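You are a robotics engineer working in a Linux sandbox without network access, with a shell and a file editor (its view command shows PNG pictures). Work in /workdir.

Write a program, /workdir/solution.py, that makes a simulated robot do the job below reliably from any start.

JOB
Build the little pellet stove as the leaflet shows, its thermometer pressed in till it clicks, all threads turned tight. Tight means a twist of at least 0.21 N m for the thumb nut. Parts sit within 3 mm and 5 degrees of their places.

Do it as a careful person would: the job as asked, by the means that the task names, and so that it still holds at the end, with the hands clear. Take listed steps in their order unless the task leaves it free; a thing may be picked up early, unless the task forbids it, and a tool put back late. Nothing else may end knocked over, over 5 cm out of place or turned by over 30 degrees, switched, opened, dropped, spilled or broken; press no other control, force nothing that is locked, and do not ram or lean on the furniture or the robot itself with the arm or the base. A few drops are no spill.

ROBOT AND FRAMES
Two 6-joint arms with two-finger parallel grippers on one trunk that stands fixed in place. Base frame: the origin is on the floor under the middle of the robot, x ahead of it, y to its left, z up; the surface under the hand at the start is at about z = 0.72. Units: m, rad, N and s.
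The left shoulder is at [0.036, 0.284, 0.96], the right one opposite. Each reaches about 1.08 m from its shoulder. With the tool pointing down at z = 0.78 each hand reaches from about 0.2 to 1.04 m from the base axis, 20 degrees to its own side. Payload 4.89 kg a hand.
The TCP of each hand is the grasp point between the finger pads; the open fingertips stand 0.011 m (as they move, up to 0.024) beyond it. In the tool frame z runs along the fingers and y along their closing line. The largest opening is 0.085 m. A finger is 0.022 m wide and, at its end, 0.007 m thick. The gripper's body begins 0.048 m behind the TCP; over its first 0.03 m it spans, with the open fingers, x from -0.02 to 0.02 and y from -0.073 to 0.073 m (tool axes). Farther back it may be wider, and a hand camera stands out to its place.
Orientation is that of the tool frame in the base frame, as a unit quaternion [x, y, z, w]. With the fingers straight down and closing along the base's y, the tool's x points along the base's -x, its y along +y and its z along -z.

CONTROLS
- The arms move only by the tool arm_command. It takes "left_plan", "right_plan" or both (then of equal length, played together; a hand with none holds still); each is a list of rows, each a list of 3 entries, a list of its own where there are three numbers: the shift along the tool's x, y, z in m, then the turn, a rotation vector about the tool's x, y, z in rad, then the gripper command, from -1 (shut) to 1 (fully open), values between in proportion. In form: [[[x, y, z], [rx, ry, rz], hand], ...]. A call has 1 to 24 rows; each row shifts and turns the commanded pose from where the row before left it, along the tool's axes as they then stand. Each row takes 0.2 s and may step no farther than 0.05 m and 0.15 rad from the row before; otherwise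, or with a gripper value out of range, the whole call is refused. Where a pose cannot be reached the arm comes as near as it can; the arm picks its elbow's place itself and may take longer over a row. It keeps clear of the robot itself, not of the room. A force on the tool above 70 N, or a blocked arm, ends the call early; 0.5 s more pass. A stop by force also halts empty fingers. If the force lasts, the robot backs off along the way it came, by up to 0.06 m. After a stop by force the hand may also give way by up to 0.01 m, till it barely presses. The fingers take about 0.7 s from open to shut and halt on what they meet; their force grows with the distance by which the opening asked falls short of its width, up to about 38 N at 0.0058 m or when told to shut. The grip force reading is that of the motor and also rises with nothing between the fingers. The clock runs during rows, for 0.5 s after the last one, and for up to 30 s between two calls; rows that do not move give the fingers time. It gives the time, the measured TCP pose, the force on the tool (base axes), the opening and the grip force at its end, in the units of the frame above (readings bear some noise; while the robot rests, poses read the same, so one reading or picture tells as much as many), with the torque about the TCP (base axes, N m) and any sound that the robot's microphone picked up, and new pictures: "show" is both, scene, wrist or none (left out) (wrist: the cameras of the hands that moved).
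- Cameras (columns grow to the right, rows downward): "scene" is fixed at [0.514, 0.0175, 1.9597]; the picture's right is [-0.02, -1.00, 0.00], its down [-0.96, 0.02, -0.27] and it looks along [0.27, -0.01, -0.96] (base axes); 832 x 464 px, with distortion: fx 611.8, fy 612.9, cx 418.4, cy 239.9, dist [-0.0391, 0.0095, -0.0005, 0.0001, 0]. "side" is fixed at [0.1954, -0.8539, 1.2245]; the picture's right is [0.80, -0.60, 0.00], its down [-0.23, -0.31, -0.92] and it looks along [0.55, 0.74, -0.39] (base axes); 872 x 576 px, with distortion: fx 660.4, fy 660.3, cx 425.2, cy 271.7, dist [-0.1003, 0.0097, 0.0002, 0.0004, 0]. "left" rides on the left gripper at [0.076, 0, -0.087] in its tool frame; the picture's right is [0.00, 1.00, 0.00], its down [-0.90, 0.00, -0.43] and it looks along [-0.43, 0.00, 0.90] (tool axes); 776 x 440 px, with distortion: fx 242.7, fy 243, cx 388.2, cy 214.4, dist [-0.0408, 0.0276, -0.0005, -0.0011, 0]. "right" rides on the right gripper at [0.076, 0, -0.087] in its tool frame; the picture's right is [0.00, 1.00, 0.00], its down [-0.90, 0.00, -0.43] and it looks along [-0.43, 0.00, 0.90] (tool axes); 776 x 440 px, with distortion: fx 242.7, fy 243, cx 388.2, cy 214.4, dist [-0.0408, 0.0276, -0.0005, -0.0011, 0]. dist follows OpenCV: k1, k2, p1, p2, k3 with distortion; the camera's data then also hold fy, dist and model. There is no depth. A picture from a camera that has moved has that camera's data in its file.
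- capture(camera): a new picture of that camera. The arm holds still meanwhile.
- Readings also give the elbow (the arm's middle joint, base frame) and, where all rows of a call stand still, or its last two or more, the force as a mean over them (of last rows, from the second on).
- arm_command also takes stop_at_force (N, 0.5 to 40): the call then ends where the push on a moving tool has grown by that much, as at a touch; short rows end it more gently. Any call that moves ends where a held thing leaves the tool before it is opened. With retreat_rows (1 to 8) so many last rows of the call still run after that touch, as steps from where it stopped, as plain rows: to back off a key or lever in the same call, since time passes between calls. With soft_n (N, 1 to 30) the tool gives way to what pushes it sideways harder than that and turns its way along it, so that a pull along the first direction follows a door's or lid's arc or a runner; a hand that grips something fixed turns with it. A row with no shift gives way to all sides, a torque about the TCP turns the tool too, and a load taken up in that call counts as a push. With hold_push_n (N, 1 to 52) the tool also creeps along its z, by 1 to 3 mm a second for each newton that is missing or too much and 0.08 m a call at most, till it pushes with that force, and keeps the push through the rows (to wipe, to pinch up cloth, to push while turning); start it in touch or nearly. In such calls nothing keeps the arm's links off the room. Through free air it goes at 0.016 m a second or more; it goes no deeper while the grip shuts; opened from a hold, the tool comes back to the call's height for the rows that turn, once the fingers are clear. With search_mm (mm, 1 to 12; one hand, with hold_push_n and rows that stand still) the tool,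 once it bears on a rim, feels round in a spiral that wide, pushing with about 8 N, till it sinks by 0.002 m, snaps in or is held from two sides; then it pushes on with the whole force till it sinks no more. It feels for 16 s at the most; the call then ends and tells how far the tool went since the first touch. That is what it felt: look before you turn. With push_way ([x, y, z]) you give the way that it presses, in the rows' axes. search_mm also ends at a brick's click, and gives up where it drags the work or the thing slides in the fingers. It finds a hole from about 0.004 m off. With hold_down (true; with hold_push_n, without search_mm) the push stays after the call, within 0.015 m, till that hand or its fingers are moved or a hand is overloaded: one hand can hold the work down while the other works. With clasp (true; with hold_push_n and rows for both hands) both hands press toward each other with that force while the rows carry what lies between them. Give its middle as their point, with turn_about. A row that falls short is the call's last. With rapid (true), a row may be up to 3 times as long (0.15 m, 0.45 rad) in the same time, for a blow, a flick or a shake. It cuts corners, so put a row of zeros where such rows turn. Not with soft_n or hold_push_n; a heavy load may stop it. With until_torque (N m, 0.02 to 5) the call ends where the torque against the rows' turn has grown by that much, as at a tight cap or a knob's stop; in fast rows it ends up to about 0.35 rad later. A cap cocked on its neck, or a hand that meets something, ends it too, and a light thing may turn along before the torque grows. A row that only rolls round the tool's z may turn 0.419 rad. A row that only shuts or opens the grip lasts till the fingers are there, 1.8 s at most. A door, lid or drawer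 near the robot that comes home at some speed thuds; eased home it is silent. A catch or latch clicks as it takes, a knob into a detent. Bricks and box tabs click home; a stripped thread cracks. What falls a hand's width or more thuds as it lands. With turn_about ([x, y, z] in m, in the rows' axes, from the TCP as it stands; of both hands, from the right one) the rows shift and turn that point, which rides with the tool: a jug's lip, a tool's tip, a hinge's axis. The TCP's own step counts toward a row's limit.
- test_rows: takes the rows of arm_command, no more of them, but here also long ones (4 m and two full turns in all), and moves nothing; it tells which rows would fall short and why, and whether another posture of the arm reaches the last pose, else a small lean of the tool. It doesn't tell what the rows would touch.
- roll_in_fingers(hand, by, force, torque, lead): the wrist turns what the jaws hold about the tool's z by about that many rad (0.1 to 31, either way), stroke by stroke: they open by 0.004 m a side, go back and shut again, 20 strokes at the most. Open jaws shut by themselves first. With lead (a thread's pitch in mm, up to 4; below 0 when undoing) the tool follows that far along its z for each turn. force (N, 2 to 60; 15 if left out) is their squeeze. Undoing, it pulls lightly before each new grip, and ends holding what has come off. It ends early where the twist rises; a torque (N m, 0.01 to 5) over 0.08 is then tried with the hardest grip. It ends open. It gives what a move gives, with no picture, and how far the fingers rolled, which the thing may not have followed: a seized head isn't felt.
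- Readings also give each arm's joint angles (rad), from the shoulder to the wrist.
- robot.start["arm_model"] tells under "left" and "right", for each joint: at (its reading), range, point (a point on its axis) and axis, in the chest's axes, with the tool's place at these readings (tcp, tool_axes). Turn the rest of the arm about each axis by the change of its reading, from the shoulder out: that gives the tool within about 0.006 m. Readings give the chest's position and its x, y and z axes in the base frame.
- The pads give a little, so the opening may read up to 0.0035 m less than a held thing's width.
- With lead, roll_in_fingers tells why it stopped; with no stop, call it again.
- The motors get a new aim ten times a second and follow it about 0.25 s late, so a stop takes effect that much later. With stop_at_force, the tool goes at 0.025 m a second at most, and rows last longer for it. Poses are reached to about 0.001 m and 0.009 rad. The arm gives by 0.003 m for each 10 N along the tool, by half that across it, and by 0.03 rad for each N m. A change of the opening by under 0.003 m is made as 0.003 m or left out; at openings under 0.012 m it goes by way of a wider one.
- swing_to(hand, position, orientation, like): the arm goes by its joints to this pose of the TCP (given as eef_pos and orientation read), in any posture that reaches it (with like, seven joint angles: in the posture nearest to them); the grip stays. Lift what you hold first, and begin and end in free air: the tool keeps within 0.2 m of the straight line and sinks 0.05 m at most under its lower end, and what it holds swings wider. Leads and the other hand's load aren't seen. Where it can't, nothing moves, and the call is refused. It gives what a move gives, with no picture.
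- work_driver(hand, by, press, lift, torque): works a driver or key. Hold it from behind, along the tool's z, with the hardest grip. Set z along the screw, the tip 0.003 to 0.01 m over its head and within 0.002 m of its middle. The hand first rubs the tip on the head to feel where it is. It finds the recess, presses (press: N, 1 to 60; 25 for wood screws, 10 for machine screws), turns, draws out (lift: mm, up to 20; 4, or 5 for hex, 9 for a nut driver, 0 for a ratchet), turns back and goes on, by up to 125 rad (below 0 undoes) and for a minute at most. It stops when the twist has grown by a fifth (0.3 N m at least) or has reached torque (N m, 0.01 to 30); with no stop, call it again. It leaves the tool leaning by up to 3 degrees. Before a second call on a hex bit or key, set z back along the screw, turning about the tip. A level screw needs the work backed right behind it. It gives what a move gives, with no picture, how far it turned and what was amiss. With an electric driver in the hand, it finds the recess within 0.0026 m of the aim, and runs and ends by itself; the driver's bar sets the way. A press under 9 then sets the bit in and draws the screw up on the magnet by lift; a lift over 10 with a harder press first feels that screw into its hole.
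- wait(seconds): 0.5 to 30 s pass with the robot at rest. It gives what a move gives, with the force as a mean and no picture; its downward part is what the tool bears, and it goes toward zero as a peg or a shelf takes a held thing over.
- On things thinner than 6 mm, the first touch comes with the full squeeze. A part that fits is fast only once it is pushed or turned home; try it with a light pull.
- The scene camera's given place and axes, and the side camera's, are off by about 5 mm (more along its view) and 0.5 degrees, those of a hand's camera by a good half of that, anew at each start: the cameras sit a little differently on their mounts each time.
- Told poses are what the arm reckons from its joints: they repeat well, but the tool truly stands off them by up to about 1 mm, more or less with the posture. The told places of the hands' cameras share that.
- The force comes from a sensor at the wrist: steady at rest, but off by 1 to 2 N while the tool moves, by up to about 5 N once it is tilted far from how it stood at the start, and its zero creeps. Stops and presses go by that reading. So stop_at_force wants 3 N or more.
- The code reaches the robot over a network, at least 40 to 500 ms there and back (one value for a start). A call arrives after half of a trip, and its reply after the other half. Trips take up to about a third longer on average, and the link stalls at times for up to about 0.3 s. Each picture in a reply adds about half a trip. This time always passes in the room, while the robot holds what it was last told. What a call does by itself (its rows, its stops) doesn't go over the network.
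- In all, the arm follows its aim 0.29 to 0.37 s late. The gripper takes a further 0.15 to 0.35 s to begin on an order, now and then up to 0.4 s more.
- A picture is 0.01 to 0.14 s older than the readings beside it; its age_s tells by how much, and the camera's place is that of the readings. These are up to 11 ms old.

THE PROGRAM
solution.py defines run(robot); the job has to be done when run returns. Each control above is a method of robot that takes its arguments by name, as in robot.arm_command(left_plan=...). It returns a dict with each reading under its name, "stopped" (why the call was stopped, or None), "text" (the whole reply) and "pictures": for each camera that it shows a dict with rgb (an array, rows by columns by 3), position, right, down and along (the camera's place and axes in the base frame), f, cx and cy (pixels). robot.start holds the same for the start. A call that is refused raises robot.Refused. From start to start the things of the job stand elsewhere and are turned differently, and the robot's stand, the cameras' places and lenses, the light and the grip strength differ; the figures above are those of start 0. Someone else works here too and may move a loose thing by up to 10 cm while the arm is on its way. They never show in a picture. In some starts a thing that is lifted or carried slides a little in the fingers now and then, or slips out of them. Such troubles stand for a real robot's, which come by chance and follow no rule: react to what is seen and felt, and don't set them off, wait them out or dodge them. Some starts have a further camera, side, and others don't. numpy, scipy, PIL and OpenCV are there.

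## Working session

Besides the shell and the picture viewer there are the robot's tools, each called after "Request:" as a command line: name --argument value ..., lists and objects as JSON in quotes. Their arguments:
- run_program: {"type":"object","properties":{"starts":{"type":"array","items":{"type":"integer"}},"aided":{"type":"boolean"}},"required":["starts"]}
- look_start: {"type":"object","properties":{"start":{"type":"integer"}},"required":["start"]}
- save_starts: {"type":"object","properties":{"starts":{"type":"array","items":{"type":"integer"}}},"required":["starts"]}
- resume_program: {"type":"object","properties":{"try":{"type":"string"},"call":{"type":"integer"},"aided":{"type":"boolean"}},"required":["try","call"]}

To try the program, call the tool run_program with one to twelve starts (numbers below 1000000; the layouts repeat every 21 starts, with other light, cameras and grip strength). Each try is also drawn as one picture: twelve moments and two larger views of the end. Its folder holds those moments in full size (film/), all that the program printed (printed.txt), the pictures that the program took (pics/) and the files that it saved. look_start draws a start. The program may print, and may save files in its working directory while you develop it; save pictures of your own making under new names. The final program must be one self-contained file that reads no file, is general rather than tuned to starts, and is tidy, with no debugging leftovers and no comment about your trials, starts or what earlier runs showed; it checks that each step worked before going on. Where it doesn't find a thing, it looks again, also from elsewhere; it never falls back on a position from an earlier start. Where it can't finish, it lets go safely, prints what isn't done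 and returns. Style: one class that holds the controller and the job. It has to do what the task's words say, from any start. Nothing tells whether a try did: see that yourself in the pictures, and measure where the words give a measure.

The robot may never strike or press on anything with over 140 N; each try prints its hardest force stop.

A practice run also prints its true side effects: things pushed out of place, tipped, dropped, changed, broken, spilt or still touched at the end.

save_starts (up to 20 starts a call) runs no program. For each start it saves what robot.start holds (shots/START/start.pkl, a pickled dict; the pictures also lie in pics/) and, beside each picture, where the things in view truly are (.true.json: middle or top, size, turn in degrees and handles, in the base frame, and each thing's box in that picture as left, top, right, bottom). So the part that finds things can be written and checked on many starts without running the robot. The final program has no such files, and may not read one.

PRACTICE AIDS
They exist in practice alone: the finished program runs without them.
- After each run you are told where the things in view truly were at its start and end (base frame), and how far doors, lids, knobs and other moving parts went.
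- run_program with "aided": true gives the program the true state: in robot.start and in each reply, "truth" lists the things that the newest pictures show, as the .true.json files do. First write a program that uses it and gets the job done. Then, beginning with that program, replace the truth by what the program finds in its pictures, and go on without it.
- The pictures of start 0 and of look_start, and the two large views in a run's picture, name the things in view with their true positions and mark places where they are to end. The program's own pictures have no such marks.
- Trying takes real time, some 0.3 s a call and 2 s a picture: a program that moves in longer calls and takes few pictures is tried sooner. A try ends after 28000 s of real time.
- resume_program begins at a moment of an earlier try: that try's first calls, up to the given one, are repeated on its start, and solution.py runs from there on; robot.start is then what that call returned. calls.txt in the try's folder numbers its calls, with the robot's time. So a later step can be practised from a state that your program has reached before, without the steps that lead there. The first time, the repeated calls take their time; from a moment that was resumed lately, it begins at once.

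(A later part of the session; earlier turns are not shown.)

View /workdir/tmp/a.png

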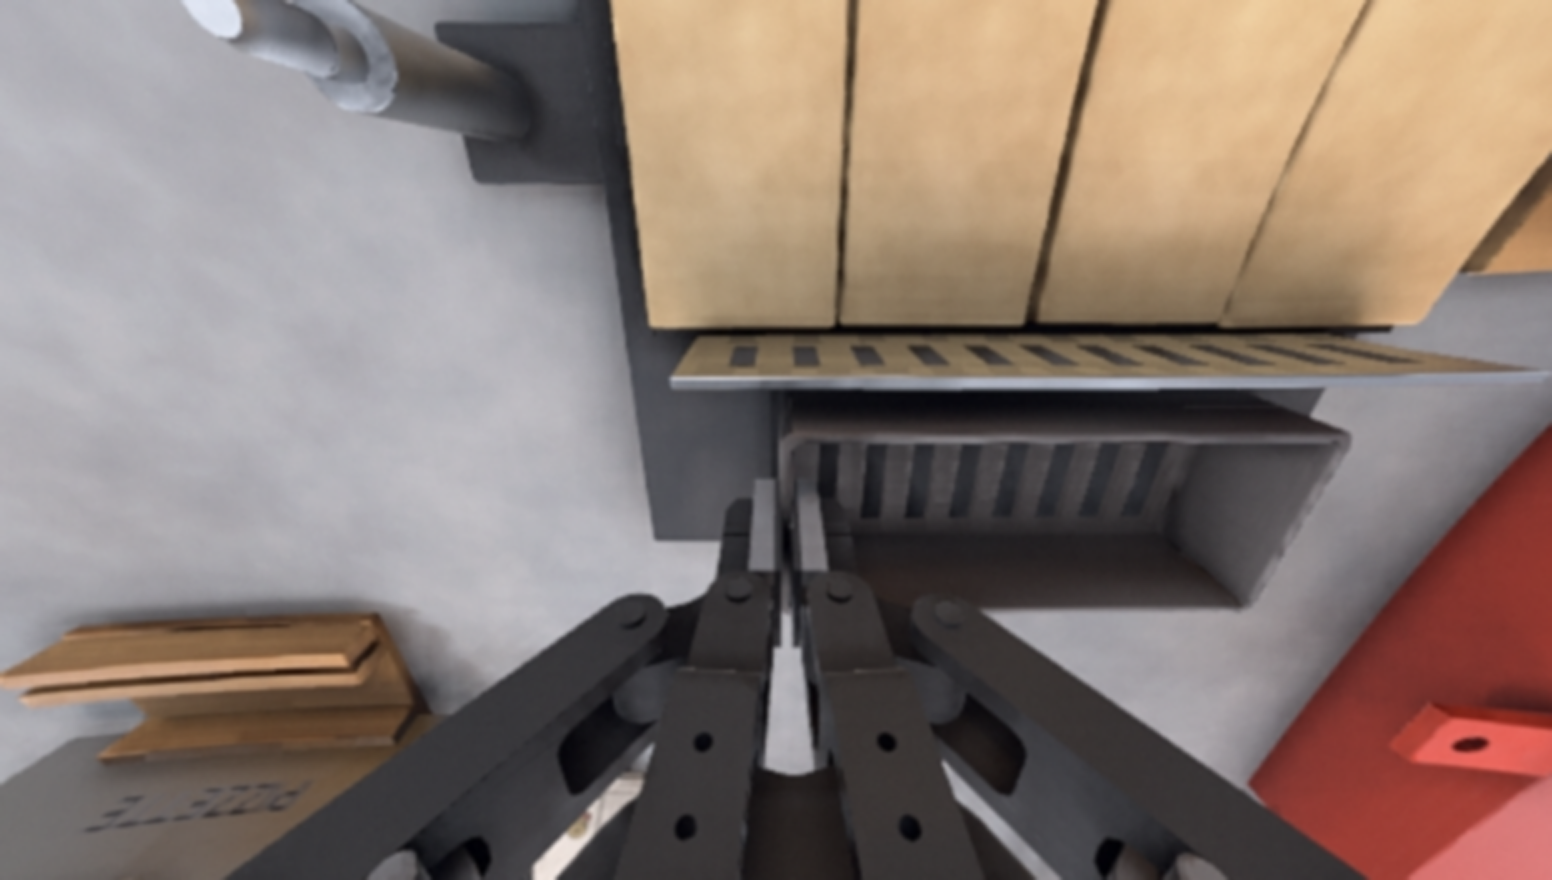

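```bash
cd /workdir; wc -l src/*.py; cat src/a_geometry.py src/b_models.py
```

```text
   235 src/a_geometry.py
   104 src/b_models.py
   196 src/c_arm.py
    31 src/c_steps.py
   295 src/c_vision.py
   205 src/d_control.py
   245 src/e_find.py
   325 src/f_job.py
   328 src/g_seat.py
    43 src/z_dev.py
  2007 total
"""Builds the little pellet stove: finds the parts by fitting solid models to pictures, then seats them by feel."""
from functools import cache, partial
from itertools import islice, product
from types import SimpleNamespace as Record

import cv2
import numpy as np
from scipy.spatial.transform import Rotation

X, Y, Z = np.eye(3)
MM = 0.001
TABLE = 0.72


# ---------------------------------------------------------------- frames

def frame(place=(0, 0, 0), turn=(0, 0, 0)):
    """The 4 x 4 pose with this origin and rotation vector."""
    pose = np.eye(4)
    pose[:3, :3] = cv2.Rodrigues(np.array(turn, float))[0]
    pose[:3, 3] = place
    return pose


def flat(x, y, yaw=0.0, z=TABLE):
    return frame((x, y, z), Z * yaw)


def inverse(pose):
    return np.linalg.inv(pose)


def carry(pose, points):
    return np.asarray(points, float) @ pose[:3, :3].T + pose[:3, 3]


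def ground_of(pose):
    """The level pose on the table under this one."""
    return flat(*pose[:2, 3], yaw_of(pose))


def shifted(pose, by):
    return frame(by) @ pose


def turn_of(pose):
    return Rotation.from_matrix(pose[:3, :3]).as_rotvec()


def yaw_of(pose):
    return np.arctan2(pose[1, 0] - pose[0, 1], pose[0, 0] + pose[1, 1])


def lean_of(pose):
    return np.arccos(min(1.0, abs(pose[2, 2])))


def tilt_of(pose):
    return np.arccos(np.clip(pose[2, 2], -1, 1))


def size(vector):
    return np.linalg.norm(vector, axis=-1)


def unit(vector):
    return vector / np.maximum(size(vector), 1e-12)[..., None]


def direction(angle):
    return np.array([np.cos(angle), np.sin(angle)])


def apart(a, b):
    """The distance between two poses, seen from above."""
    return size(a[:2, 3] - b[:2, 3])


def angle_between(a, b):
    return np.arccos(np.clip((np.sum(a[:3, :3] * b[:3, :3]) - 1) / 2, -1, 1))


def among(thing, things):
    return any(thing is other for other in things)


def between(a, b, share):
    """The pose this share of the way from a to b."""
    pose = a @ frame(turn=turn_of(inverse(a) @ b) * share)
    pose[:3, 3] = a[:3, 3] + (b[:3, 3] - a[:3, 3]) * share
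    return pose


# ---------------------------------------------------------------- solids (their measures are given in mm)

def prism(outline, axis, low, high, paint):
    """A convex outline (in the other two axes, in their order) drawn out along an axis."""
    outline, low, high = np.array(outline) * MM, low * MM, high * MM
    ends = [np.insert(outline, axis, level, axis=1) for level in (low, high)]
    along = np.eye(3)[axis]
    normals = unit(np.cross(np.roll(ends[0], -1, 0) - ends[0], along))
    normals *= np.sign(np.sum(normals * (ends[0] - ends[0].mean(0)), 1))[:, None]
    planes = np.vstack([np.c_[normals, np.sum(normals * ends[0], 1)], [*-along, -low], [*along, high]])
    edges = [np.stack(pair, 1) for pair in (ends, *((end, np.roll(end, 1, 0)) for end in ends))]
    return Record(planes=planes, edges=np.vstack(edges), paint=paint)


def box(xs, ys, zs, paint):
    return prism([(xs[0], ys[0]), (xs[1], ys[0]), (xs[1], ys[1]), (xs[0], ys[1])], 2, *zs, paint)


def fence(xs, ys, zs, wall, paint):
    """Four walls around an inner rectangle."""
    wide = ys[0] - wall, ys[1] + wall
    return [box((xs[0] - wall, xs[0]), wide, zs, paint), box((xs[1], xs[1] + wall), wide, zs, paint),
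            box(xs, (wide[0], ys[0]), zs, paint), box(xs, (ys[1], wide[1]), zs, paint)]


def tube(radius, zs, paint, bore=0.0, at=(0, 0)):
    return Record(radius=radius * MM, bore=bore * MM, zs=np.array(zs) * MM, at=np.array(at) * MM, paint=paint)


def moved(solid, by):
    """The solid shifted by a vector (m)."""
    if hasattr(solid, 'bore'):
        return Record(radius=solid.radius, bore=solid.bore, zs=solid.zs + by[2], at=solid.at + by[:2], paint=solid.paint)
    normals = solid.planes[:, :3]
    return Record(planes=np.c_[normals, solid.planes[:, 3] + normals @ by], edges=solid.edges + by, paint=solid.paint)


def model(solids, spacing):
    """A rigid thing made of prisms and upright tubes, with points along all its edges."""
    spacing *= MM
    prisms = [s for s in solids if hasattr(s, 'planes')]
    tubes = [s for s in solids if hasattr(s, 'bore')]
    points, tangents = [], []
    for a, b in (edge for s in prisms for edge in s.edges):
        count = max(1, round(size(b - a) / spacing))
        points.append(a + np.outer((np.arange(count) + 0.5) / count, b - a))
        tangents.append(np.tile(unit(b - a), (count, 1)))
    for s in tubes:
        for radius in filter(None, (s.radius, s.bore)):
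            angles = np.linspace(0, 2 * np.pi, max(16, round(2 * np.pi * radius / spacing)), endpoint=False)
            ring = np.c_[np.cos(angles), np.sin(angles), 0 * angles]
            points += [radius * ring + (*s.at, z) for z in s.zs]
            tangents += [np.cross(Z, ring)] * 2
    most = max((len(s.planes) for s in prisms), default=1)
    planes = np.array([np.resize(s.planes, (most, 4)) for s in prisms]).reshape(-1, most, 4)
    points = np.vstack(points)
    return Record(solids=solids, planes=planes, tubes=tubes, paints=np.array([s.paint for s in prisms + tubes]),
                  points=points, tangents=np.vstack(tangents), spacing=spacing, low=points.min(0), high=points.max(0))


def trace(shape, eye, rays):
    """For each ray the depth, normal and paint of the first surface that it meets."""
    depths, normals = [], []
    if len(shape.planes):
        slope = np.einsum('spk,nk->snp', shape.planes[..., :3], rays)
        slope[abs(slope) < 1e-9] = 1e-9
        cuts = (shape.planes[..., 3] - shape.planes[..., :3] @ eye)[:, None] / slope
        entries = np.where(slope < 0, cuts, -np.inf)
        entry = entries.max(2)
        hit = (entry < np.where(slope > 0, cuts, np.inf).min(2)) & (entry > 0)
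        depths += list(np.where(hit, entry, np.inf))
        normals += [planes[face, :3] for planes, face in zip(shape.planes, entries.argmax(2))]
    climb = np.where(abs(rays[:, 2]) < 1e-9, 1e-9, rays[:, 2])
    square = np.sum(rays[:, :2] ** 2, 1) + 1e-12
    for s in shape.tubes:
        off = eye[:2] - s.at
        middle = -(rays[:, :2] @ off) / square
        outer, inner = (middle ** 2 - (off @ off - r * r) / square for r in (s.radius, s.bore))
        half, hollow = np.sqrt(outer.clip(0)), np.sqrt(inner.clip(0))
        first, last = np.sort([(z - eye[2]) / climb for z in s.zs], 0)
        entry = np.maximum(first, middle - half)
        inside = abs(entry - middle) < hollow
        entry = np.where(inside, middle + hollow, entry)
        depths.append(np.where((entry < np.minimum(last, middle + half)) & (entry > 0), entry, np.inf))
        side = unit(np.c_[off + rays[:, :2] * entry[:, None], 0 * entry]) * np.where(inside, -1, 1)[:, None]
        normals.append(np.where((entry == first)[:, None], -np.sign(climb)[:, None] * Z, side))
    nearest, each = np.argmin(depths, 0), np.arange(len(rays))
    return np.array(depths)[nearest, each], np.array(normals)[nearest, each], shape.paints[nearest]


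def distance(shape, points):
    """How far each point is from the model (a little short near corners, below zero inside)."""
    gaps = [np.full(len(points), np.inf)]
    if len(shape.planes):
        gaps.append((shape.planes[..., :3] @ points.T - shape.planes[..., 3:]).max(1).min(0))
    for s in shape.tubes:
        radial = size(points[:, :2] - s.at)
        gaps.append(np.max([radial - s.radius, s.bore - radial if s.bore else radial - s.radius,
                            s.zs[0] - points[:, 2], points[:, 2] - s.zs[1]], 0))
    return np.min(gaps, 0)


def lowest(shape, pose):
    return carry(pose, shape.points)[:, 2].min()


def middle_of(shape, pose):
    return carry(pose, (shape.low + shape.high) / 2)


def on_table(shape, pose):
    return min(lowest(shape, pose), pose[2, 3]) < TABLE + 0.003


def footprint(shape, poses, margin):
    """The convex outline on the table that holds the model in all these poses, with a margin round it."""
    points = np.vstack([carry(pose, shape.points)[:, :2] for pose in poses])
    ring = margin * direction(np.arange(8) * np.pi / 4).T
    return cv2.convexHull((cv2.convexHull(points.astype(np.float32)) + ring).reshape(-1, 2).astype(np.float32))


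def overlap(a, b):
    """The area that two footprints share."""
    return cv2.intersectConvexConvex(a / MM, b / MM)[0] * MM * MM


def outline_points(shape, eye):
    """The model's edge points and their tangents, with the tubes' outlines as seen from the eye."""
    points, tangents = [shape.points], [shape.tangents]
    for s in shape.tubes:
        way = eye[:2] - s.at
        count = int((s.zs[1] - s.zs[0]) / shape.spacing * 1.5)
        if size(way) > s.radius and count:
            spread = np.arccos(s.radius / size(way))
            levels = np.interp(np.arange(count) + 0.5, (0, count), s.zs)
            for angle in np.arctan2(way[1], way[0]) + np.array([-spread, spread]):
                foot = s.at + s.radius * direction(angle)
                points.append(np.c_[np.tile(foot, (count, 1)), levels])
                tangents.append(np.tile(Z, (count, 1)))
    return np.vstack(points), np.vstack(tangents)


# ---------------------------------------------------------------- the parts

IRON, BLACK, STEEL, RED, WOOD, CLAY, BRASS, GREEN, WHITE, SHEET, DARK_WOOD, SHADOW = range(12)
TONES = np.array([-0.7, -1.8, np.nan, np.nan, np.nan, 0.7, np.nan, np.nan, 0.8, np.nan, np.nan, np.nan])
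# For each paint its redness, blueness and brightness against the table's (as logarithms), then their spreads.
COLOURS = np.array([(0.0, 0.01, -0.6, 0.08, 0.06, 0.25), (0.2, 0.0, -1.2, 0.4, 0.15, 0.5),
                    (-0.04, 0.02, -0.05, 0.08, 0.06, 0.3), (0.63, -0.08, -0.25, 0.2, 0.1, 0.3),
                    (0.19, -0.27, -0.1, 0.08, 0.09, 0.22), (0.12, -0.27, 0.35, 0.07, 0.07, 0.2),
                    (0.18, -0.7, -0.15, 0.09, 0.2, 0.3), (-0.28, -0.12, -0.3, 0.16, 0.08, 0.3),
                    (0.02, -0.05, 0.47, 0.07, 0.07, 0.17), (0.07, -0.09, -0.2, 0.09, 0.1, 0.25),
                    (0.25, -0.32, -0.55, 0.12, 0.14, 0.35), (-0.16, -0.05, -0.75, 0.13, 0.07, 0.35)])
FAINT = 0.025


def mirrored(make):
    """The solids that make gives for the left side (1) and for the right side (-1)."""
    return make(1) + make(-1)


BASE = [box((-147, 142.5), (-115, 115), (19, 30), IRON), box((58.1, 62.2), (-91, 91), (30, 30.2), BLACK),
        box((62.2, 66), (-95, 95), (30, 44), IRON), *fence((-128.2, 54.1), (-102, 102), (30, 44), 4, IRON),
        *fence((71.3, 130.5), (-66.6, 66.6), (30, 38), 3, IRON),
        *mirrored(lambda s: [box((58.1, 62.2), (s * 91, s * 95), (30, 44), IRON),
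                             box((-17.6, 17.6), (s * 115, s * 152), (19, 28.5), IRON),
                             tube(8, (28.5, 79), IRON, at=(0, s * 140)), tube(4, (79, 98), STEEL, at=(0, s * 140)),
                             box((-146.4, -143.5), (s * 82, s * 113), (30, 55.6), IRON),
                             box((-139, -135.8), (s * 82, s * 113), (30, 55.6), IRON),
                             box((-143.5, -139), (s * 109.5, s * 113), (30, 55.6), IRON)])]
HOOD = [prism([(-110.5, 0), (110.5, 0), (110.5, 55), (70, 100), (-70, 100), (-110.5, 55)], 0, -134, 141, RED),
        box((-23, 47), (-8.7, 8.7), (116, 131.5), WOOD), tube(22, (100, 100.2), BLACK, at=(101, 0)),
        tube(28, (100, 114.5), STEEL, 24, (-91, 0)), tube(8, (100, 107), STEEL, 3, (-29, -46)),
        *mirrored(lambda s: [box((-14, 14), (s * 110.5, s * 152.5), (50, 55), RED),
                             tube(4.7, (55, 55.2), STEEL, at=(0, s * 140))])]
GRATE = [box((-25.2, 25.2), (-62.1, 62.1), (0, 3.8), IRON), *fence((-25.2, 25.2), (-62.1, 62.1), (0, 35.4), 2.5, IRON),
         *(box((-18, 18), (y - 3, y + 3), (3.8, 3.9), BLACK) for y in np.linspace(-50, 50, 8))]
RACK = [box((-45, 45), (-70, 70), (0, 6), DARK_WOOD),
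        *mirrored(lambda s: [box((s * a, s * b), (-70, 70), (6, 24), DARK_WOOD) for a, b in ((20, 29), (33, 42))])]


def guard(x=0, z=0):
    return [box((x - 1.5, x + 1.5), (-90, 90), (z, z + 52), SHEET)]


def front(x=0, z=0):
    outline = np.add([(-108, 0), (108, 0), (108, 55), (68, 100), (-68, 100), (-108, 55)], (0, z))
    return [prism(outline, 0, x - 1.5, x + 1.5, SHEET), box((x - 17, x - 1.5), (-24.5, 24.5), (z + 74, z + 94), WOOD)]


SHAPES = {name: model(solids, spacing) for name, solids, spacing in (
    ('base', BASE, 5), ('hood', HOOD, 4), ('rack', RACK, 4), ('full rack', RACK + guard(-34, 6) + front(26, 6), 4),
    ('stand', [box((-20, 20), (-20, 20), (0, 6), WOOD), tube(9, (6, 32), WOOD, 3.3)], 3),
    ('brick', [box((-90, 90), (-25, 25), (0, 22), CLAY)], 4),
    ('guard', guard(), 3), ('front', front(), 3),
    ('grate', GRATE, 4),
    ('nut', [tube(8, (0, 4), BRASS, 4.5), tube(14, (4, 15), BRASS, 4.5)], 2),
    ('thermometer', [tube(2.5, (0, 25), STEEL), tube(17, (25, 36.8), STEEL), tube(15.4, (36.8, 37), WHITE),
                     tube(1.4, (37, 37.2), BLACK)], 2),
    ('hopper', [tube(21.2, (0, 12), STEEL, 18), tube(27.9, (12, 15), STEEL, 24.8), tube(27.9, (15, 57.3), GREEN, 24.8),
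                tube(24.8, (12, 15), SHADOW, 18), tube(24.8, (15, 57.2), SHADOW, 24.75)], 3),
    ('lid', [tube(24, (0, 8), STEEL), tube(27.8, (8, 10.8), STEEL), tube(9.4, (10.8, 26), WOOD)], 3),
    ('chimney', [tube(23, (0, 100), STEEL, 20)], 3),
    ('cowl', [tube(18.4, (0, 11.7), IRON), tube(24, (11.7, 14.7), IRON), tube(23.9, (14.7, 14.9), BLACK),
              tube(27, (25.1, 34), IRON)], 3))}
ROUND = 'nut', 'thermometer', 'hopper', 'lid', 'chimney', 'cowl'
LIKE_SIDES = {'brick': 2, 'guard': 2, 'grate': 2, 'rack': 2, 'stand': 4, **dict.fromkeys(ROUND, 24)}
NEEDLE = np.radians(135)
PLATE_PLACES = {'guard': frame((-0.0315, 0, 0.006), Y * -0.055), 'front': frame((0.0305, 0, 0.0055), Y * -0.065)}


def rests(name, *tilts, axis=Y):
    """The poses in which a part lies over the origin when it is tipped by these angles (degrees)."""
    shape, poses = SHAPES[name], [frame(turn=axis * np.radians(tilt)) for tilt in tilts]
    return [shifted(pose, -middle_of(shape, pose) * (1, 1, 0) - Z * lowest(shape, pose)) if tilt else pose
            for tilt, pose in zip(tilts, poses)]


# How the parts may come to lie when they fall; plates may also lean on something.
FALLS = {'brick': rests('brick', 0, 25, 90, axis=X), 'guard': rests('guard', -90, -60, -30),
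         'grate': rests('grate', 0, 90, 180) + rests('grate', 90, axis=X), 'nut': rests('nut', 0, 90, 180),
         'thermometer': rests('thermometer', 0, 60, 90, 180), 'front': rests('front', 90, -78.2, 55, -55, 25, -25),
         'hopper': rests('hopper', 0, 90, 180), 'lid': rests('lid', 0, 140, 180), 'chimney': rests('chimney', 0, 90),
         'cowl': rests('cowl', 0, 77.5, 90, 158)}
# How they are set down, the best first. Where a part can't stay so, it tips over the right way.
STAGES = {'brick': rests('brick', 0, 55, 90, axis=X), 'guard': rests('guard', -60), 'hood': rests('hood', 0),
          'grate': rests('grate', 0, 90) + rests('grate', 90, 180, axis=X), 'nut': rests('nut', 0, 90, 180),
          'thermometer': rests('thermometer', 60, 90, 180), 'front': rests('front', 90, -78.2, -60),
          'hopper': rests('hopper', 0, 90, 180), 'lid': rests('lid', 0, 45, 70, 140), 'chimney': rests('chimney', 0, 90),
          'cowl': rests('cowl', 0, 25, 77.5, 158)}
GUARD_PROP = frame((-0.098, 0, 0.055), Y * -1.5)  # on the bricks and the front's posts, its top edge juts out


def has_fallen(pose):
    return tilt_of(pose) > 0.5


# The table's top, and what stands round it: the house wall and its door frame, the railing, the leaflet, the next table.
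TABLE_HALF = 0.41, 0.6
TOP = model([box((-410, 410), (-600, 600), (-1, 0), SHEET)], 15)
ROOM = model([box((-410, 410), (-600, 600), (-60, 0), SHEET), box((-2000, 1000), (600, 900), (-720, 1500), WHITE),
              box((-620, -400), (570, 700), (-720, 1500), WHITE), box((420, 600), (-2000, 700), (-720, 330), WOOD),
              prism([(185, 0), (335, 285), (420, 285), (420, 0)], 1, -1500, -110, WHITE),
              box((-410, 410), (-1500, -630), (-60, 90), GREEN)], 500)
```

```bash
cd /workdir; cat src/c_arm.py src/c_steps.py
```

```text
# ---------------------------------------------------------------- the arms

SIDES = {'left': 1, 'right': -1}
UPPER_ARM, FOREARM, WRIST_ASIDE, WRIST_AHEAD, TOOL_LENGTH = 0.425, 0.392, 0.134, 0.1, 0.2421
WIDEST = 0.085
DOWN = frame(turn=Y * np.pi)
LENS = np.array([0.076, 0, -0.087])
HAND_BALLS = np.array([(0.084, 0, -0.1, 0.026), (0.05, 0, -0.118, 0.02), (0, 0, -0.11, 0.044), (0, 0, -0.15, 0.048),
                       (0, 0, -0.195, 0.054), (0, 0, -0.242, 0.062), (0, 0, -0.27, 0.056)])


def shoulder(hand):
    return np.array([0.06, 0.42 * SIDES[hand], 0.96])


def bearing(hand, point):
    """The direction and the distance of a point from the arm's first axis."""
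    way = point[:2] - shoulder(hand)[:2]
    return np.arctan2(way[1], way[0]), size(way)


def posture(hand, pose):
    """How the arm stands with its tool in this pose, and how awkward that is; None if it can't get there."""
    x, y, z = pose[:3, :3].T
    wrist = pose[:3, 3] - TOOL_LENGTH * z
    heading, radius = bearing(hand, wrist)
    if radius < 0.22:
        return None
    swing = heading + SIDES[hand] * np.arcsin(WRIST_ASIDE / radius)
    out, aside = np.array([np.cos(swing), np.sin(swing), 0]), np.array([-np.sin(swing), np.cos(swing), 0])
    ahead = unit(Z * (z @ out) - out * z[2])
    cuff = wrist - WRIST_AHEAD * ahead + SIDES[hand] * WRIST_ASIDE * aside
    far, high = (cuff - shoulder(hand)) @ out, cuff[2] - shoulder(hand)[2]
    bend = (far ** 2 + high ** 2 - UPPER_ARM ** 2 - FOREARM ** 2) / (2 * UPPER_ARM * FOREARM)
    roll = np.arctan2(-y @ ahead, -x @ ahead)
    if not -0.93 < bend < 0.98 or abs(roll) > 2.95 or abs(z @ aside) > 0.88:
        return None
    elbow = np.arccos(bend)
    lift = np.arctan2(far, high) - np.arctan2(FOREARM * np.sin(elbow), UPPER_ARM + FOREARM * bend)
    return Record(knee=shoulder(hand) + UPPER_ARM * (out * np.sin(lift) + Z * np.cos(lift)), cuff=cuff, wrist=wrist,
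                  ahead=ahead, inward=-SIDES[hand] * aside, roll=roll, elbow=elbow,
                  strain=0.05 * abs(roll) + max(0, abs(roll) - 2.6) + 1.5 * max(0, 0.55 - elbow))


def arm_balls(hand, pose):
    """Balls (x, y, z, radius) that cover the arm and the hand's camera; None if the pose is out of reach."""
    arm = posture(hand, pose)
    if arm is None:
        return None
    links = ((shoulder(hand) + 0.138 * arm.inward, arm.knee + 0.138 * arm.inward, 7, 0.075),
             (arm.knee, arm.cuff, 8, 0.06), (arm.cuff - 0.012 * arm.inward, arm.cuff + 0.134 * arm.inward, 4, 0.06),
             (arm.wrist - 0.125 * arm.ahead, arm.wrist - 0.05 * arm.ahead, 2, 0.06))
    return np.vstack([np.c_[np.linspace(a, b, count), np.full(count, radius)] for a, b, count, radius in links]
                     + [np.c_[carry(pose, HAND_BALLS[:, :3]), HAND_BALLS[:, 3]]])


def drawn_in(hand, pose):
    """The pose itself, or the nearest one toward the arm's first axis that the arm reaches."""
    way = unit((shoulder(hand) - pose[:3, 3]) * (1, 1, 0))
    for step in np.arange(0, min(0.3, bearing(hand, pose[:3, 3])[1] - 0.7), 0.005):
        if posture(hand, shifted(pose, way * step)):
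            return shifted(pose, way * step)
    return pose


def line(a, b):
    """Poses along the straight way from a to b."""
    count = int(max(size(a[:3, 3] - b[:3, 3]) / 0.015, angle_between(a, b) / 0.1)) + 2
    return [between(a, b, share) for share in np.linspace(0, 1, count)]


def arc(hand, a, b, laps, bulge):
    """Poses from a to b round the arm's first axis, bulging aside; the tool turns about the upright, so its load stays level."""
    yaw = yaw_of(b @ inverse(a)) + 2 * np.pi * laps
    tilt = turn_of(inverse(frame(turn=Z * yaw) @ a) @ b)
    ends = np.array([bearing(hand, pose[:3, 3]) for pose in (a, b)])
    poses = []
    for share in np.linspace(0, 1, int(max((apart(a, b) + size(bulge)) / 0.02, np.hypot(yaw, size(tilt)) / 0.1)) + 2):
        heading, radius = ends[0] + (ends[1] - ends[0]) * share
        pose = frame(turn=Z * yaw * share) @ a @ frame(turn=tilt * share)
        pose[:2, 3] = shoulder(hand)[:2] + radius * direction(heading) + bulge * np.sin(np.pi * share)
        poses.append(pose)
    return poses


def relief(scenery, margin):
    """A function that tells how high these things stand within the margin round any points."""
    def cells(points):
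        return tuple(np.rint(points[..., axis] / 0.005 + 300).astype(int).clip(0, 599) for axis in (0, 1))

    heights = np.full((600, 600), TABLE, np.float32)
    for shape, pose in scenery:
        points = carry(pose, np.vstack([shape.points, facing_surface(shape, pose, pose[:3, 3] + 9 * Z)[0]]))
        np.maximum.at(heights, cells(points), points[:, 2])
    heights = cv2.dilate(heights, cv2.getStructuringElement(cv2.MORPH_ELLIPSE, (2 * round(margin / 0.005) + 1,) * 2))
    return lambda points: heights[cells(points)]


def rows_along(poses, step, grip):
    """Rows that lead along the poses in steps of this length at most, easing in and out."""
    spans = [max(size(a[:3, 3] - b[:3, 3]) / step, angle_between(a, b) / min(0.14, 0.02 + 3 * step), 1e-9)
             for a, b in zip(poses, poses[1:])]
    count = int(sum(spans)) + 3
    weights = np.cumsum([0] + [min(k + 1, count - k, 3) for k in range(count)])
    places = np.interp(weights / weights[-1] * sum(spans), np.cumsum([0] + spans), np.arange(len(poses)))
    stops = [between(poses[k], poses[k + 1], place - k)
             for place, k in zip(places, np.minimum(places.astype(int), len(spans) - 1))]
    moves = [inverse(a) @ b for a, b in zip(stops, stops[1:])]
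    return [[move[:3, 3].tolist(), turn_of(move).tolist(), grip] for move in moves]


def fingertip(opening):
    """How far the fingertips stand beyond the TCP."""
    return np.sqrt(0.0575 ** 2 - (opening / 2 - 0.0057) ** 2) - 0.033


@cache
def gripper(opening):
    """The gripper's model in the tool's frame."""
    pad, tip = opening / 2 / MM, fingertip(opening) / MM
    finger = np.array([(0, 0), (7, 0), (17, -28), (33, -50), (0, -50)]) + (pad, tip)
    links = [(pad + 14, tip - 42), (pad + 34, tip - 48), (70, -78), (45, -92), (4, -78), (pad, tip - 46)]
    return model([tube(44, (-250, -80), BLACK), box((-20, 20), (-40, 40), (-80, -48), BLACK),
                  *mirrored(lambda s: [prism(np.multiply(outline, (s, 1)), 0, -half, half, BLACK)
                                       for outline, half in ((finger, 11.5), (links, 20))])], 8)


def hold(point, across, width, beyond, floor=-999, cost=0.0, up=Z, leans=(0, 60), skews=(0,), room=2.0):
    """A way to take a part (mm, degrees).

    The pads close along across, meet it at the point and reach so far beyond, but not below the floor. The hand comes
    from up, or leans from there about that line. Round a plate's edge the fingers may stand askew, and the plate then
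    turns to them. They need so much room to other things.
    """
    pose = frame(np.array(point) * MM)
    pose[:3, :3] = np.c_[np.cross(across, up), across, up]
    return Record(pose=pose, width=width * MM, beyond=beyond * MM, floor=floor * MM, cost=cost, room=room * MM,
                  leans=[np.radians(lean) for lean in np.arange(-172.5, 181, 7.5) if leans[0] <= abs(lean) <= leans[1]],
                  skews=np.radians(skews))


def all_round(level, *measures, **options):
    return [hold((0, 0, level), np.append(direction(heading), 0), *measures, **options)
            for heading in np.radians(np.arange(0, 180, 15))]


HOLDS = {
    'base': [hold((-130.2, 0, 38), X, 4, 5)],
    'brick': [hold((0, 0, 17), Y, 50, 5, 11), hold((0, 0, 21), Y, 50, 5, 15.5, cost=3, leans=(0, 15), room=1)],
    'guard': [hold((0, y, 44), X, 3, 8, cost=abs(y) / 400) for y in (0, -25, 25, -50, 50, -70, 70)],
    'grate': mirrored(lambda s: [hold((s * 26.5, 0, 28), X, 3, 8), hold((0, s * 63.5, 28), Y, 3, 8, cost=0.15)]),
    'hood': [hold((12, 0, 124), Y, 17.4, 9), hold((12, 0, 124), X, 70, 9, cost=0.3)],
    'nut': all_round(10, 28, 6, 3, leans=(0, 15)) + all_round(14, 28, 6, 1.5, leans=(20, 60)),
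    'thermometer': all_round(31, 34, 5, 21),
    'front': [hold((-14.5, 0, 84), Y, 49, 9)],
    'hopper': all_round(45, 56, 10),
    'lid': all_round(20, 19, 6),
    'chimney': all_round(85, 46, 12),
    'cowl': all_round(30, 54, 7)}
SKEWS = 12, -12, 19, -19, 26, -26, 33, -33
FALLEN_HOLDS = {
    'brick': mirrored(lambda s: [hold((0, s * 17, 11), Z, 22, 6, up=s * Y, leans=(0, 30))]),
    'guard': [*(hold((0, y, 26), Z, 52, 1.1, cost=abs(y) / 400, up=X, leans=(0, 0), room=0.2) for y in (0, -35, 35, -70, 70)),
              *(hold((0, y, 46), X, 3, 6, cost=abs(y) / 400, leans=(0, 15), skews=SKEWS) for y in (0, -40, 40))],
    'grate': mirrored(lambda s: [hold((0, s * 42, 18), X, 55.4, 6, cost=0.3, leans=(0, 180)),
                                 hold((0, s * 42, 17.7), Z, 35.4, 6, cost=0.4, up=s * Y, leans=(30, 90))]),
    'nut': all_round(9.5, 28, 7, leans=(75, 105)) + all_round(1, 28, 6, leans=(120, 150)) + all_round(5, 28, 6, leans=(165, 180)),
    'thermometer': all_round(31, 34, 7, leans=(65, 105)) + all_round(22, 34, 8, leans=(120, 180)),
    'front': [hold((-14.5, 0, 84), Y, 49, 11, up=-X, leans=(0, 45)),
              *(hold((0, y, 94), X, 3, 6, leans=(0, 30), skews=SKEWS) for y in (-40, 40))],
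    'hopper': all_round(34, 56, 9, leans=(75, 105)) + all_round(22, 56, 9, leans=(120, 180)),
    'lid': all_round(9.4, 55.6, 6, leans=(60, 180)),
    'chimney': all_round(50, 46, 9, leans=(60, 120), cost=0.1),
    'cowl': all_round(30, 54, 7, leans=(65, 105)) + all_round(-1, 36.8, 6, leans=(110, 180))}
STEEPEST = 1.08


@cache
def grasps(name, fallen):
    """The grasps of a part, each with the tool's pose in the part's frame as the fingers go in and once they have shut."""
    found = []
    for way, flip in product(HOLDS[name] + FALLEN_HOLDS.get(name, []) * fallen, (0, np.pi)):
        for lean in way.leans:
            pads = way.pose @ frame(turn=Z * flip) @ frame(turn=Y * lean) @ DOWN
            reach = frame(Z * (way.beyond - fingertip(way.width)))
            fingers = gripper(way.width + 0.005).points
            for back, up in sorted(product(np.arange(0, way.beyond, MM), np.arange(7) * MM), key=lambda s: s[0] + 0.9 * s[1]):
                clear = shifted(pads, way.pose[:3, 2] * up) @ frame(Z * -back)
                points = carry(clear @ reach, fingers)
                if points[:, 2].min() > way.floor and distance(SHAPES[name], points).min() > 0.001:
                    found += [Record(pose=clear @ frame(turn=X * skew) @ reach, held=clear @ reach, width=way.width,
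                                     skew=abs(skew), room=way.room, cost=way.cost + 3.5 * abs(skew)) for skew in way.skews]
                    break
    return found


# ---------------------------------------------------------------- the leaflet

def seat(name, place, depth, on='base', above=None, narrows=None, drop=0, catch=0, push=10, snug=(0, 0, 0)):
    """A step of the leaflet, in mm and N.

    The part has its place on the base, goes in so deep into what it sits on, and is past all rims below the height
    narrows. It is let go short of its place where the fingers have no room (drop), or where it meets a thread or a clip
    (catch). It takes this push at most. Some parts are set snug against one side, and a plate leans on that side.
    """
    return Record(name=name, place=frame(np.array(place) * MM), depth=depth * MM, on=on, push=push, snug=np.array(snug),
                  above=(above or depth + 25) * MM, narrows=(narrows or depth - 3) * MM, drop=drop * MM,
                  short=(drop + catch) * MM, lean=frame(turn=0.04 * np.cross(Z, snug) * (name in PLATE_PLACES)),
                  most_lean=0.0 if name == 'nut' else STEEPEST)


STEPS = [seat('brick', (-37.05, 76.2, 30), 14, drop=3, snug=Y), seat('brick', (-37.05, -76.2, 30), 14, drop=3, snug=-Y),
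         seat('brick', (-37.05, 25.5, 30), 22, narrows=11, drop=10, snug=Y), seat('brick', (-37.05, -25, 30), 22, narrows=11, drop=10),
         seat('guard', (60.15, 0, 30), 14, snug=-X), seat('grate', (100.9, 0, 30), 8),
         seat('hood', (0.3, 0, 30), 26, above=85, narrows=12),
         *(seat('nut', (0, y, 85), 13, 'hood', catch=7.5) for y in (140, -140)),
         seat('thermometer', (-29, -46, 114.5), 22.5, 'hood', catch=7.5, push=18),
         seat('front', (-141.2, 0, 30), 26),
         seat('hopper', (101, 0, 118), 12, 'hood'), seat('lid', (101, 0, 167.3), 8, 'hopper'),
         seat('chimney', (-91, 0, 130), 14.5, 'hood', push=25), seat('cowl', (-91, 0, 218), 12, 'chimney')]
FALLEN_FRONT = seat('front', (-141.2, 0, 30), 26, drop=14)  # held by its top edge, which comes level with the hood's top
STOW_THERMOMETER = seat('thermometer', (0, 0, 8.4), 23.6, 'stand')
PLACES = {'base': np.eye(4), 'stand': np.eye(4), **{step.name: step.place for step in STEPS}}
BULKY = 'hood', 'front'  # in the hand, these hide the stove from its camera
NUT_TORQUE, NUT_PITCH = 0.3, 1.25
BACK, LIFT, RELEASE = 0.07, 0.025, 0.009
```

```bash
cd /workdir; cat src/d_control.py
```

```text
# ---------------------------------------------------------------- the robot at work

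FAST, CARRYING, NEAR, FEELING, CREEPING = 0.045, 0.03, 0.012, 0.003, 0.001  # lengths of a row
STILL = [0, 0, 0]
SENSOR_BACK = 0.14  # about this point behind the TCP the moment reads with the least noise


class StoveBuilder:
    """The controller and the job. One hand works at a time; a setback in a step is raised as a RuntimeError."""

    def __init__(self, robot):
        self.robot = robot
        self.hand = 'left'
        self.load = self.in_hand = self.held_width = self.turn = self.errand = None
        self.opening = dict.fromkeys(SIDES, WIDEST)
        self.mounts = {camera: Record(fix=np.eye(4), slack=np.repeat((shift, turn), 3)) for camera, shift, turn
                       in (('left', 0.003, 0.005), ('right', 0.003, 0.005), ('scene', 0.006, 0.009))}
        self.things, self.done = [], []
        self.table = self.base = self.home = None
        self.note(robot.start)
        self.middle = (self.tools['left'][:3, 3] + self.tools['right'][:3, 3]) / 2
        self.rests = {hand: self.rest_pose(hand, bearing(hand, self.tools[hand][:3, 3])[0]) for hand in SIDES}

    # ------------------------------------------------------------ moving

    @property
    def tool(self):
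        return self.tools[self.hand]

    def note(self, reply):
        """Keeps the readings of a reply."""
        self.reply = reply
        self.tools = {hand: frame(reply[f'{hand}_eef_pos'], Rotation.from_quat(reply[f'{hand}_orientation']).as_rotvec())
                      for hand in SIDES}
        self.width = reply[f'{self.hand}_gripper_width']
        self.force = np.array(reply[f'{self.hand}_contact_force'])
        self.moment = reply[f'{self.hand}_moment'] + np.cross(SENSOR_BACK * self.tool[:3, 2], self.force)
        if self.load:
            self.load.pose = self.tool @ self.in_hand

    def grip_command(self):
        return 2 * self.opening[self.hand] / WIDEST - 1

    def play(self, rows, **options):
        """Plays rows on the working hand. Tells why it was stopped, if it was."""
        for first in range(0, len(rows), 24):
            self.note(self.robot.arm_command(**{f'{self.hand}_plan': rows[first:first + 24]}, **options))
            if self.load and (self.width < self.held_width - 0.0025 or 'left the tool' in self.reply['text']):
                lost, self.load = self.load, None
                lost.known = False
                raise RuntimeError(f'the {lost.name} slipped out of the fingers')
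            if self.reply['stopped']:
                return self.reply['stopped']
        return None

    def stand(self, rows=2, **options):
        return self.play([[STILL, STILL, self.grip_command()]] * rows, **options)

    def move(self, goal, step=NEAR, **options):
        """Goes straight to the goal. Tells why it was stopped, if it was."""
        return self.play(rows_along([self.tool, goal], step, self.grip_command()), **options)

    def nudge(self, *shifts, turn=STILL):
        """Makes these small steps (base axes), and then stands still for a steady reading."""
        rows = [[(shift @ self.tool[:3, :3]).tolist(), list(turn), self.grip_command()] for shift in shifts]
        self.play(rows + [[STILL, STILL, self.grip_command()]] * 3)

    def settle(self, goal):
        """Brings the load to the goal as nearly as the arm's steps of a millimetre allow."""
        if self.move(goal @ inverse(self.in_hand), 0.005, stop_at_force=6):
            return
        for _ in range(2):
            shift = np.round((goal - self.load.pose)[:3, 3] / 0.00105) * MM * (1, 1, 0)
            turn = turn_of(inverse(self.tool) @ goal @ inverse(self.in_hand))
            turn *= abs(turn) > 0.006
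            if shift.any() or turn.any():
                self.nudge(shift, turn=turn.tolist())
        LOG('    miss', POSE(inverse(goal) @ self.load.pose)) #D

    def set_fingers(self, opening):
        self.opening[self.hand] = min(WIDEST, opening)
        self.stand(1)

    def release(self, opening):
        self.load = None
        self.set_fingers(opening)

    def clearance(self, hand, poses, opening, load=None, in_hand=None, without=()):
        """The least gap between the arm, with its load, and all else in these poses; -1 if one is out of reach."""
        points = gripper(round(opening, 3)).points
        if load:
            points = np.vstack([points, carry(in_hand, load.shape.points[::2])])
        arms = [arm_balls(hand, pose) for pose in poses]
        if any(arm is None for arm in arms):
            return -1.0
        balls = np.vstack(arms + [np.c_[carry(pose, points), np.zeros(len(points))] for pose in poses])
        other = 'left' if hand == 'right' else 'right'
        idle = np.vstack([arm_balls(other, self.rests[other]), (*self.rests[other][:3, 3], 0.075), (0, 0, 0.9, 0.17)])
        outer = np.vstack([arm[9:] for arm in arms] + [(*pose[:3, 3], 0.075) for pose in poses])
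        gap = np.min(size(outer[:, None, :3] - idle[:, :3]) - outer[:, 3:] - idle[:, 3])
        for shape, pose in self.scenery(load, *without) + self.room():
            local = carry(inverse(pose), balls[:, :3])
            near = np.max(np.maximum(shape.low - local, local - shape.high), 1) < balls[:, 3] + 0.04
            if near.any():
                gap = min(gap, np.min(distance(shape, local[near]) - balls[near, 3]))
        return min(gap, 0.04)

    def route(self, goal):
        """Poses along a clear way to the goal. An empty hand keeps well up; a load stays low and off other things."""
        hand, opening, start = self.hand, max(self.width, self.opening[self.hand]), self.tool
        gap = partial(self.clearance, hand, opening=opening, load=self.load, in_hand=self.in_hand)
        needs = [min(0.01, gap([end])) - 0.003 for end in (start, goal)]
        if apart(start, goal) < 0.04 and angle_between(start, goal) < 0.4 and gap(line(start, goal)) > min(needs):
            return line(start, goal)
        rims = HAND_BALLS[:, None, :3] + HAND_BALLS[:, None, 3:] * np.array([X, -X, Y, -Y, Z])
        carried = carry(self.in_hand, self.load.shape.points) if self.load else np.zeros((1, 3))
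        hanging = np.vstack([carried, gripper(round(opening, 3)).points[::2], *rims])
        floor, slope = (TABLE, 1.5) if self.load else (TABLE + 0.11, 0.5)
        ground = relief(self.scenery(self.load), 0.02 if self.load else 0.035)

        def way(laps, spare, bulge):
            poses = np.array([drawn_in(hand, shifted(pose, Z * (max(start[2, 3], goal[2, 3]) - pose[2, 3])))
                              for pose in arc(hand, start, goal, laps, bulge)])
            places = poses[:, :3, 3]
            offsets = hanging @ poses[:, :3, :3].transpose(0, 2, 1)
            under = ground(places[:, None] + offsets).clip(floor)
            levels = np.max(under + spare - offsets[..., 2], 1)
            levels[[0, -1]] = np.maximum(levels[[0, -1]], (start[2, 3], goal[2, 3]))
            gone = np.cumsum(size(np.diff(places, axis=0, prepend=places[:1])))
            levels = cv2.dilate(levels, np.ones(3)).ravel()
            places[:, 2] = np.max(levels - slope * abs(gone[:, None] - gone), 1)
            risk = places[:, 2] - TABLE + 0.1 * (under[:, :len(carried)].max(1) > floor + 0.005)
            if self.load:
                risk += np.any(abs(carry(inverse(self.table), places)[:, :2]) > np.subtract(TABLE_HALF, 0.05), 1)
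            return np.diff(gone) @ (0.05 + risk[1:]), poses

        bulges = [np.zeros(2)] + [length * direction(k * np.pi / 4) for length in (0.07, 0.15, 0.25) for k in range(8)]
        for spare, laps in product((0.02, 0.07, 0.14), (0, 1, -1)):
            if not all(posture(hand, drawn_in(hand, shifted(pose, Z * (0.95 - pose[2, 3]))))
                       for pose in arc(hand, start, goal, laps, bulges[0])[2:-2:2]):
                continue
            ways = (way(laps, spare, bulge) for bulge in bulges)
            for _, poses in sorted(ways, key=lambda way: way[0]) if self.load else ways:
                across = [drawn_in(hand, pose) for pose in poses]
                up, down = line(start, across[0]), line(across[-1], goal)
                if gap(up) > needs[0] and gap(down) > needs[1] and all(
                        gap(half) > min(0.012, gap(half[:1]) - 0.003)
                        for half in (across[:len(across) // 2], across[:len(across) // 2 - 1:-1])):
                    return up + across + down
        raise RuntimeError('there is no clear way')

    def travel(self, goal):
        if self.play(rows_along(self.route(goal), CARRYING if self.load else FAST, self.grip_command())):
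            raise RuntimeError('the arm was stopped on its way')
        if size((goal - self.tool)[:3, 3]) > 0.02 or angle_between(goal, self.tool) > 0.15:
            raise RuntimeError('the arm did not get where it was sent')

    @staticmethod
    def rest_pose(hand, heading):
        return flat(*shoulder(hand)[:2], heading, 1.08) @ frame(X * 0.29, Z * 0.45 * SIDES[hand]) @ DOWN

    def rest(self):
        """Takes the working hand out of the way."""
        self.opening[self.hand] = WIDEST if self.width > 0.06 else self.opening[self.hand]
        if size(self.tool[:3, 3] - self.rests[self.hand][:3, 3]) > 0.02:
            self.travel(self.rests[self.hand])

    def use(self, hand):
        if hand != self.hand:
            self.rest()
            self.hand = hand
            self.note(self.reply)

    # ------------------------------------------------------------ looking

    def view_of(self, camera, picture):
        hands = [camera] if camera in SIDES else SIDES
        view = make_view(picture, self.mounts[camera], [
            (gripper(round(min(WIDEST, self.reply[f'{hand}_gripper_width']), 3)), self.tools[hand]) for hand in hands])
        area, half = (flat(*self.middle[:2]), (0.3, 0.3)) if self.table is None else (self.table, TABLE_HALF)
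        eye = camera_pose(view)
        rays = np.c_[np.random.default_rng(0).uniform(-1, 1, (1200, 2)) * view.centre / view.focal, np.ones(1200)] @ eye[:3, :3].T
        ground = eye[:3, 3] + rays * (TABLE - eye[2, 3]) / rays[:, 2:]
        ground = ground[in_sight(view, ground)]
        bare = np.all(abs(carry(inverse(area), ground)[:, :2]) < half, 1) & in_sight(view, ground, self.scenery() + self.room())
        view.grey = commonest(shades(view, ground[bare] if bare.sum() > 20 else ground))
        SNAP(self, camera, view) #D
        return view

    def look(self):
        """A picture of the working hand's camera, taken at rest."""
        self.stand(show='wrist')
        return self.view_of(self.hand, self.reply['pictures'][self.hand])

    def overview(self):
        self.rest()
        return self.view_of('scene', self.robot.capture(camera='scene')['pictures']['scene'])

    def scenery(self, *without):
        """The models and poses of the known things, which may hide others."""
        return [(t.shape, t.pose) for t in self.things if t.known and not among(t, without)]

    def room(self):
        return [] if self.table is None else [(ROOM, self.table)]
```

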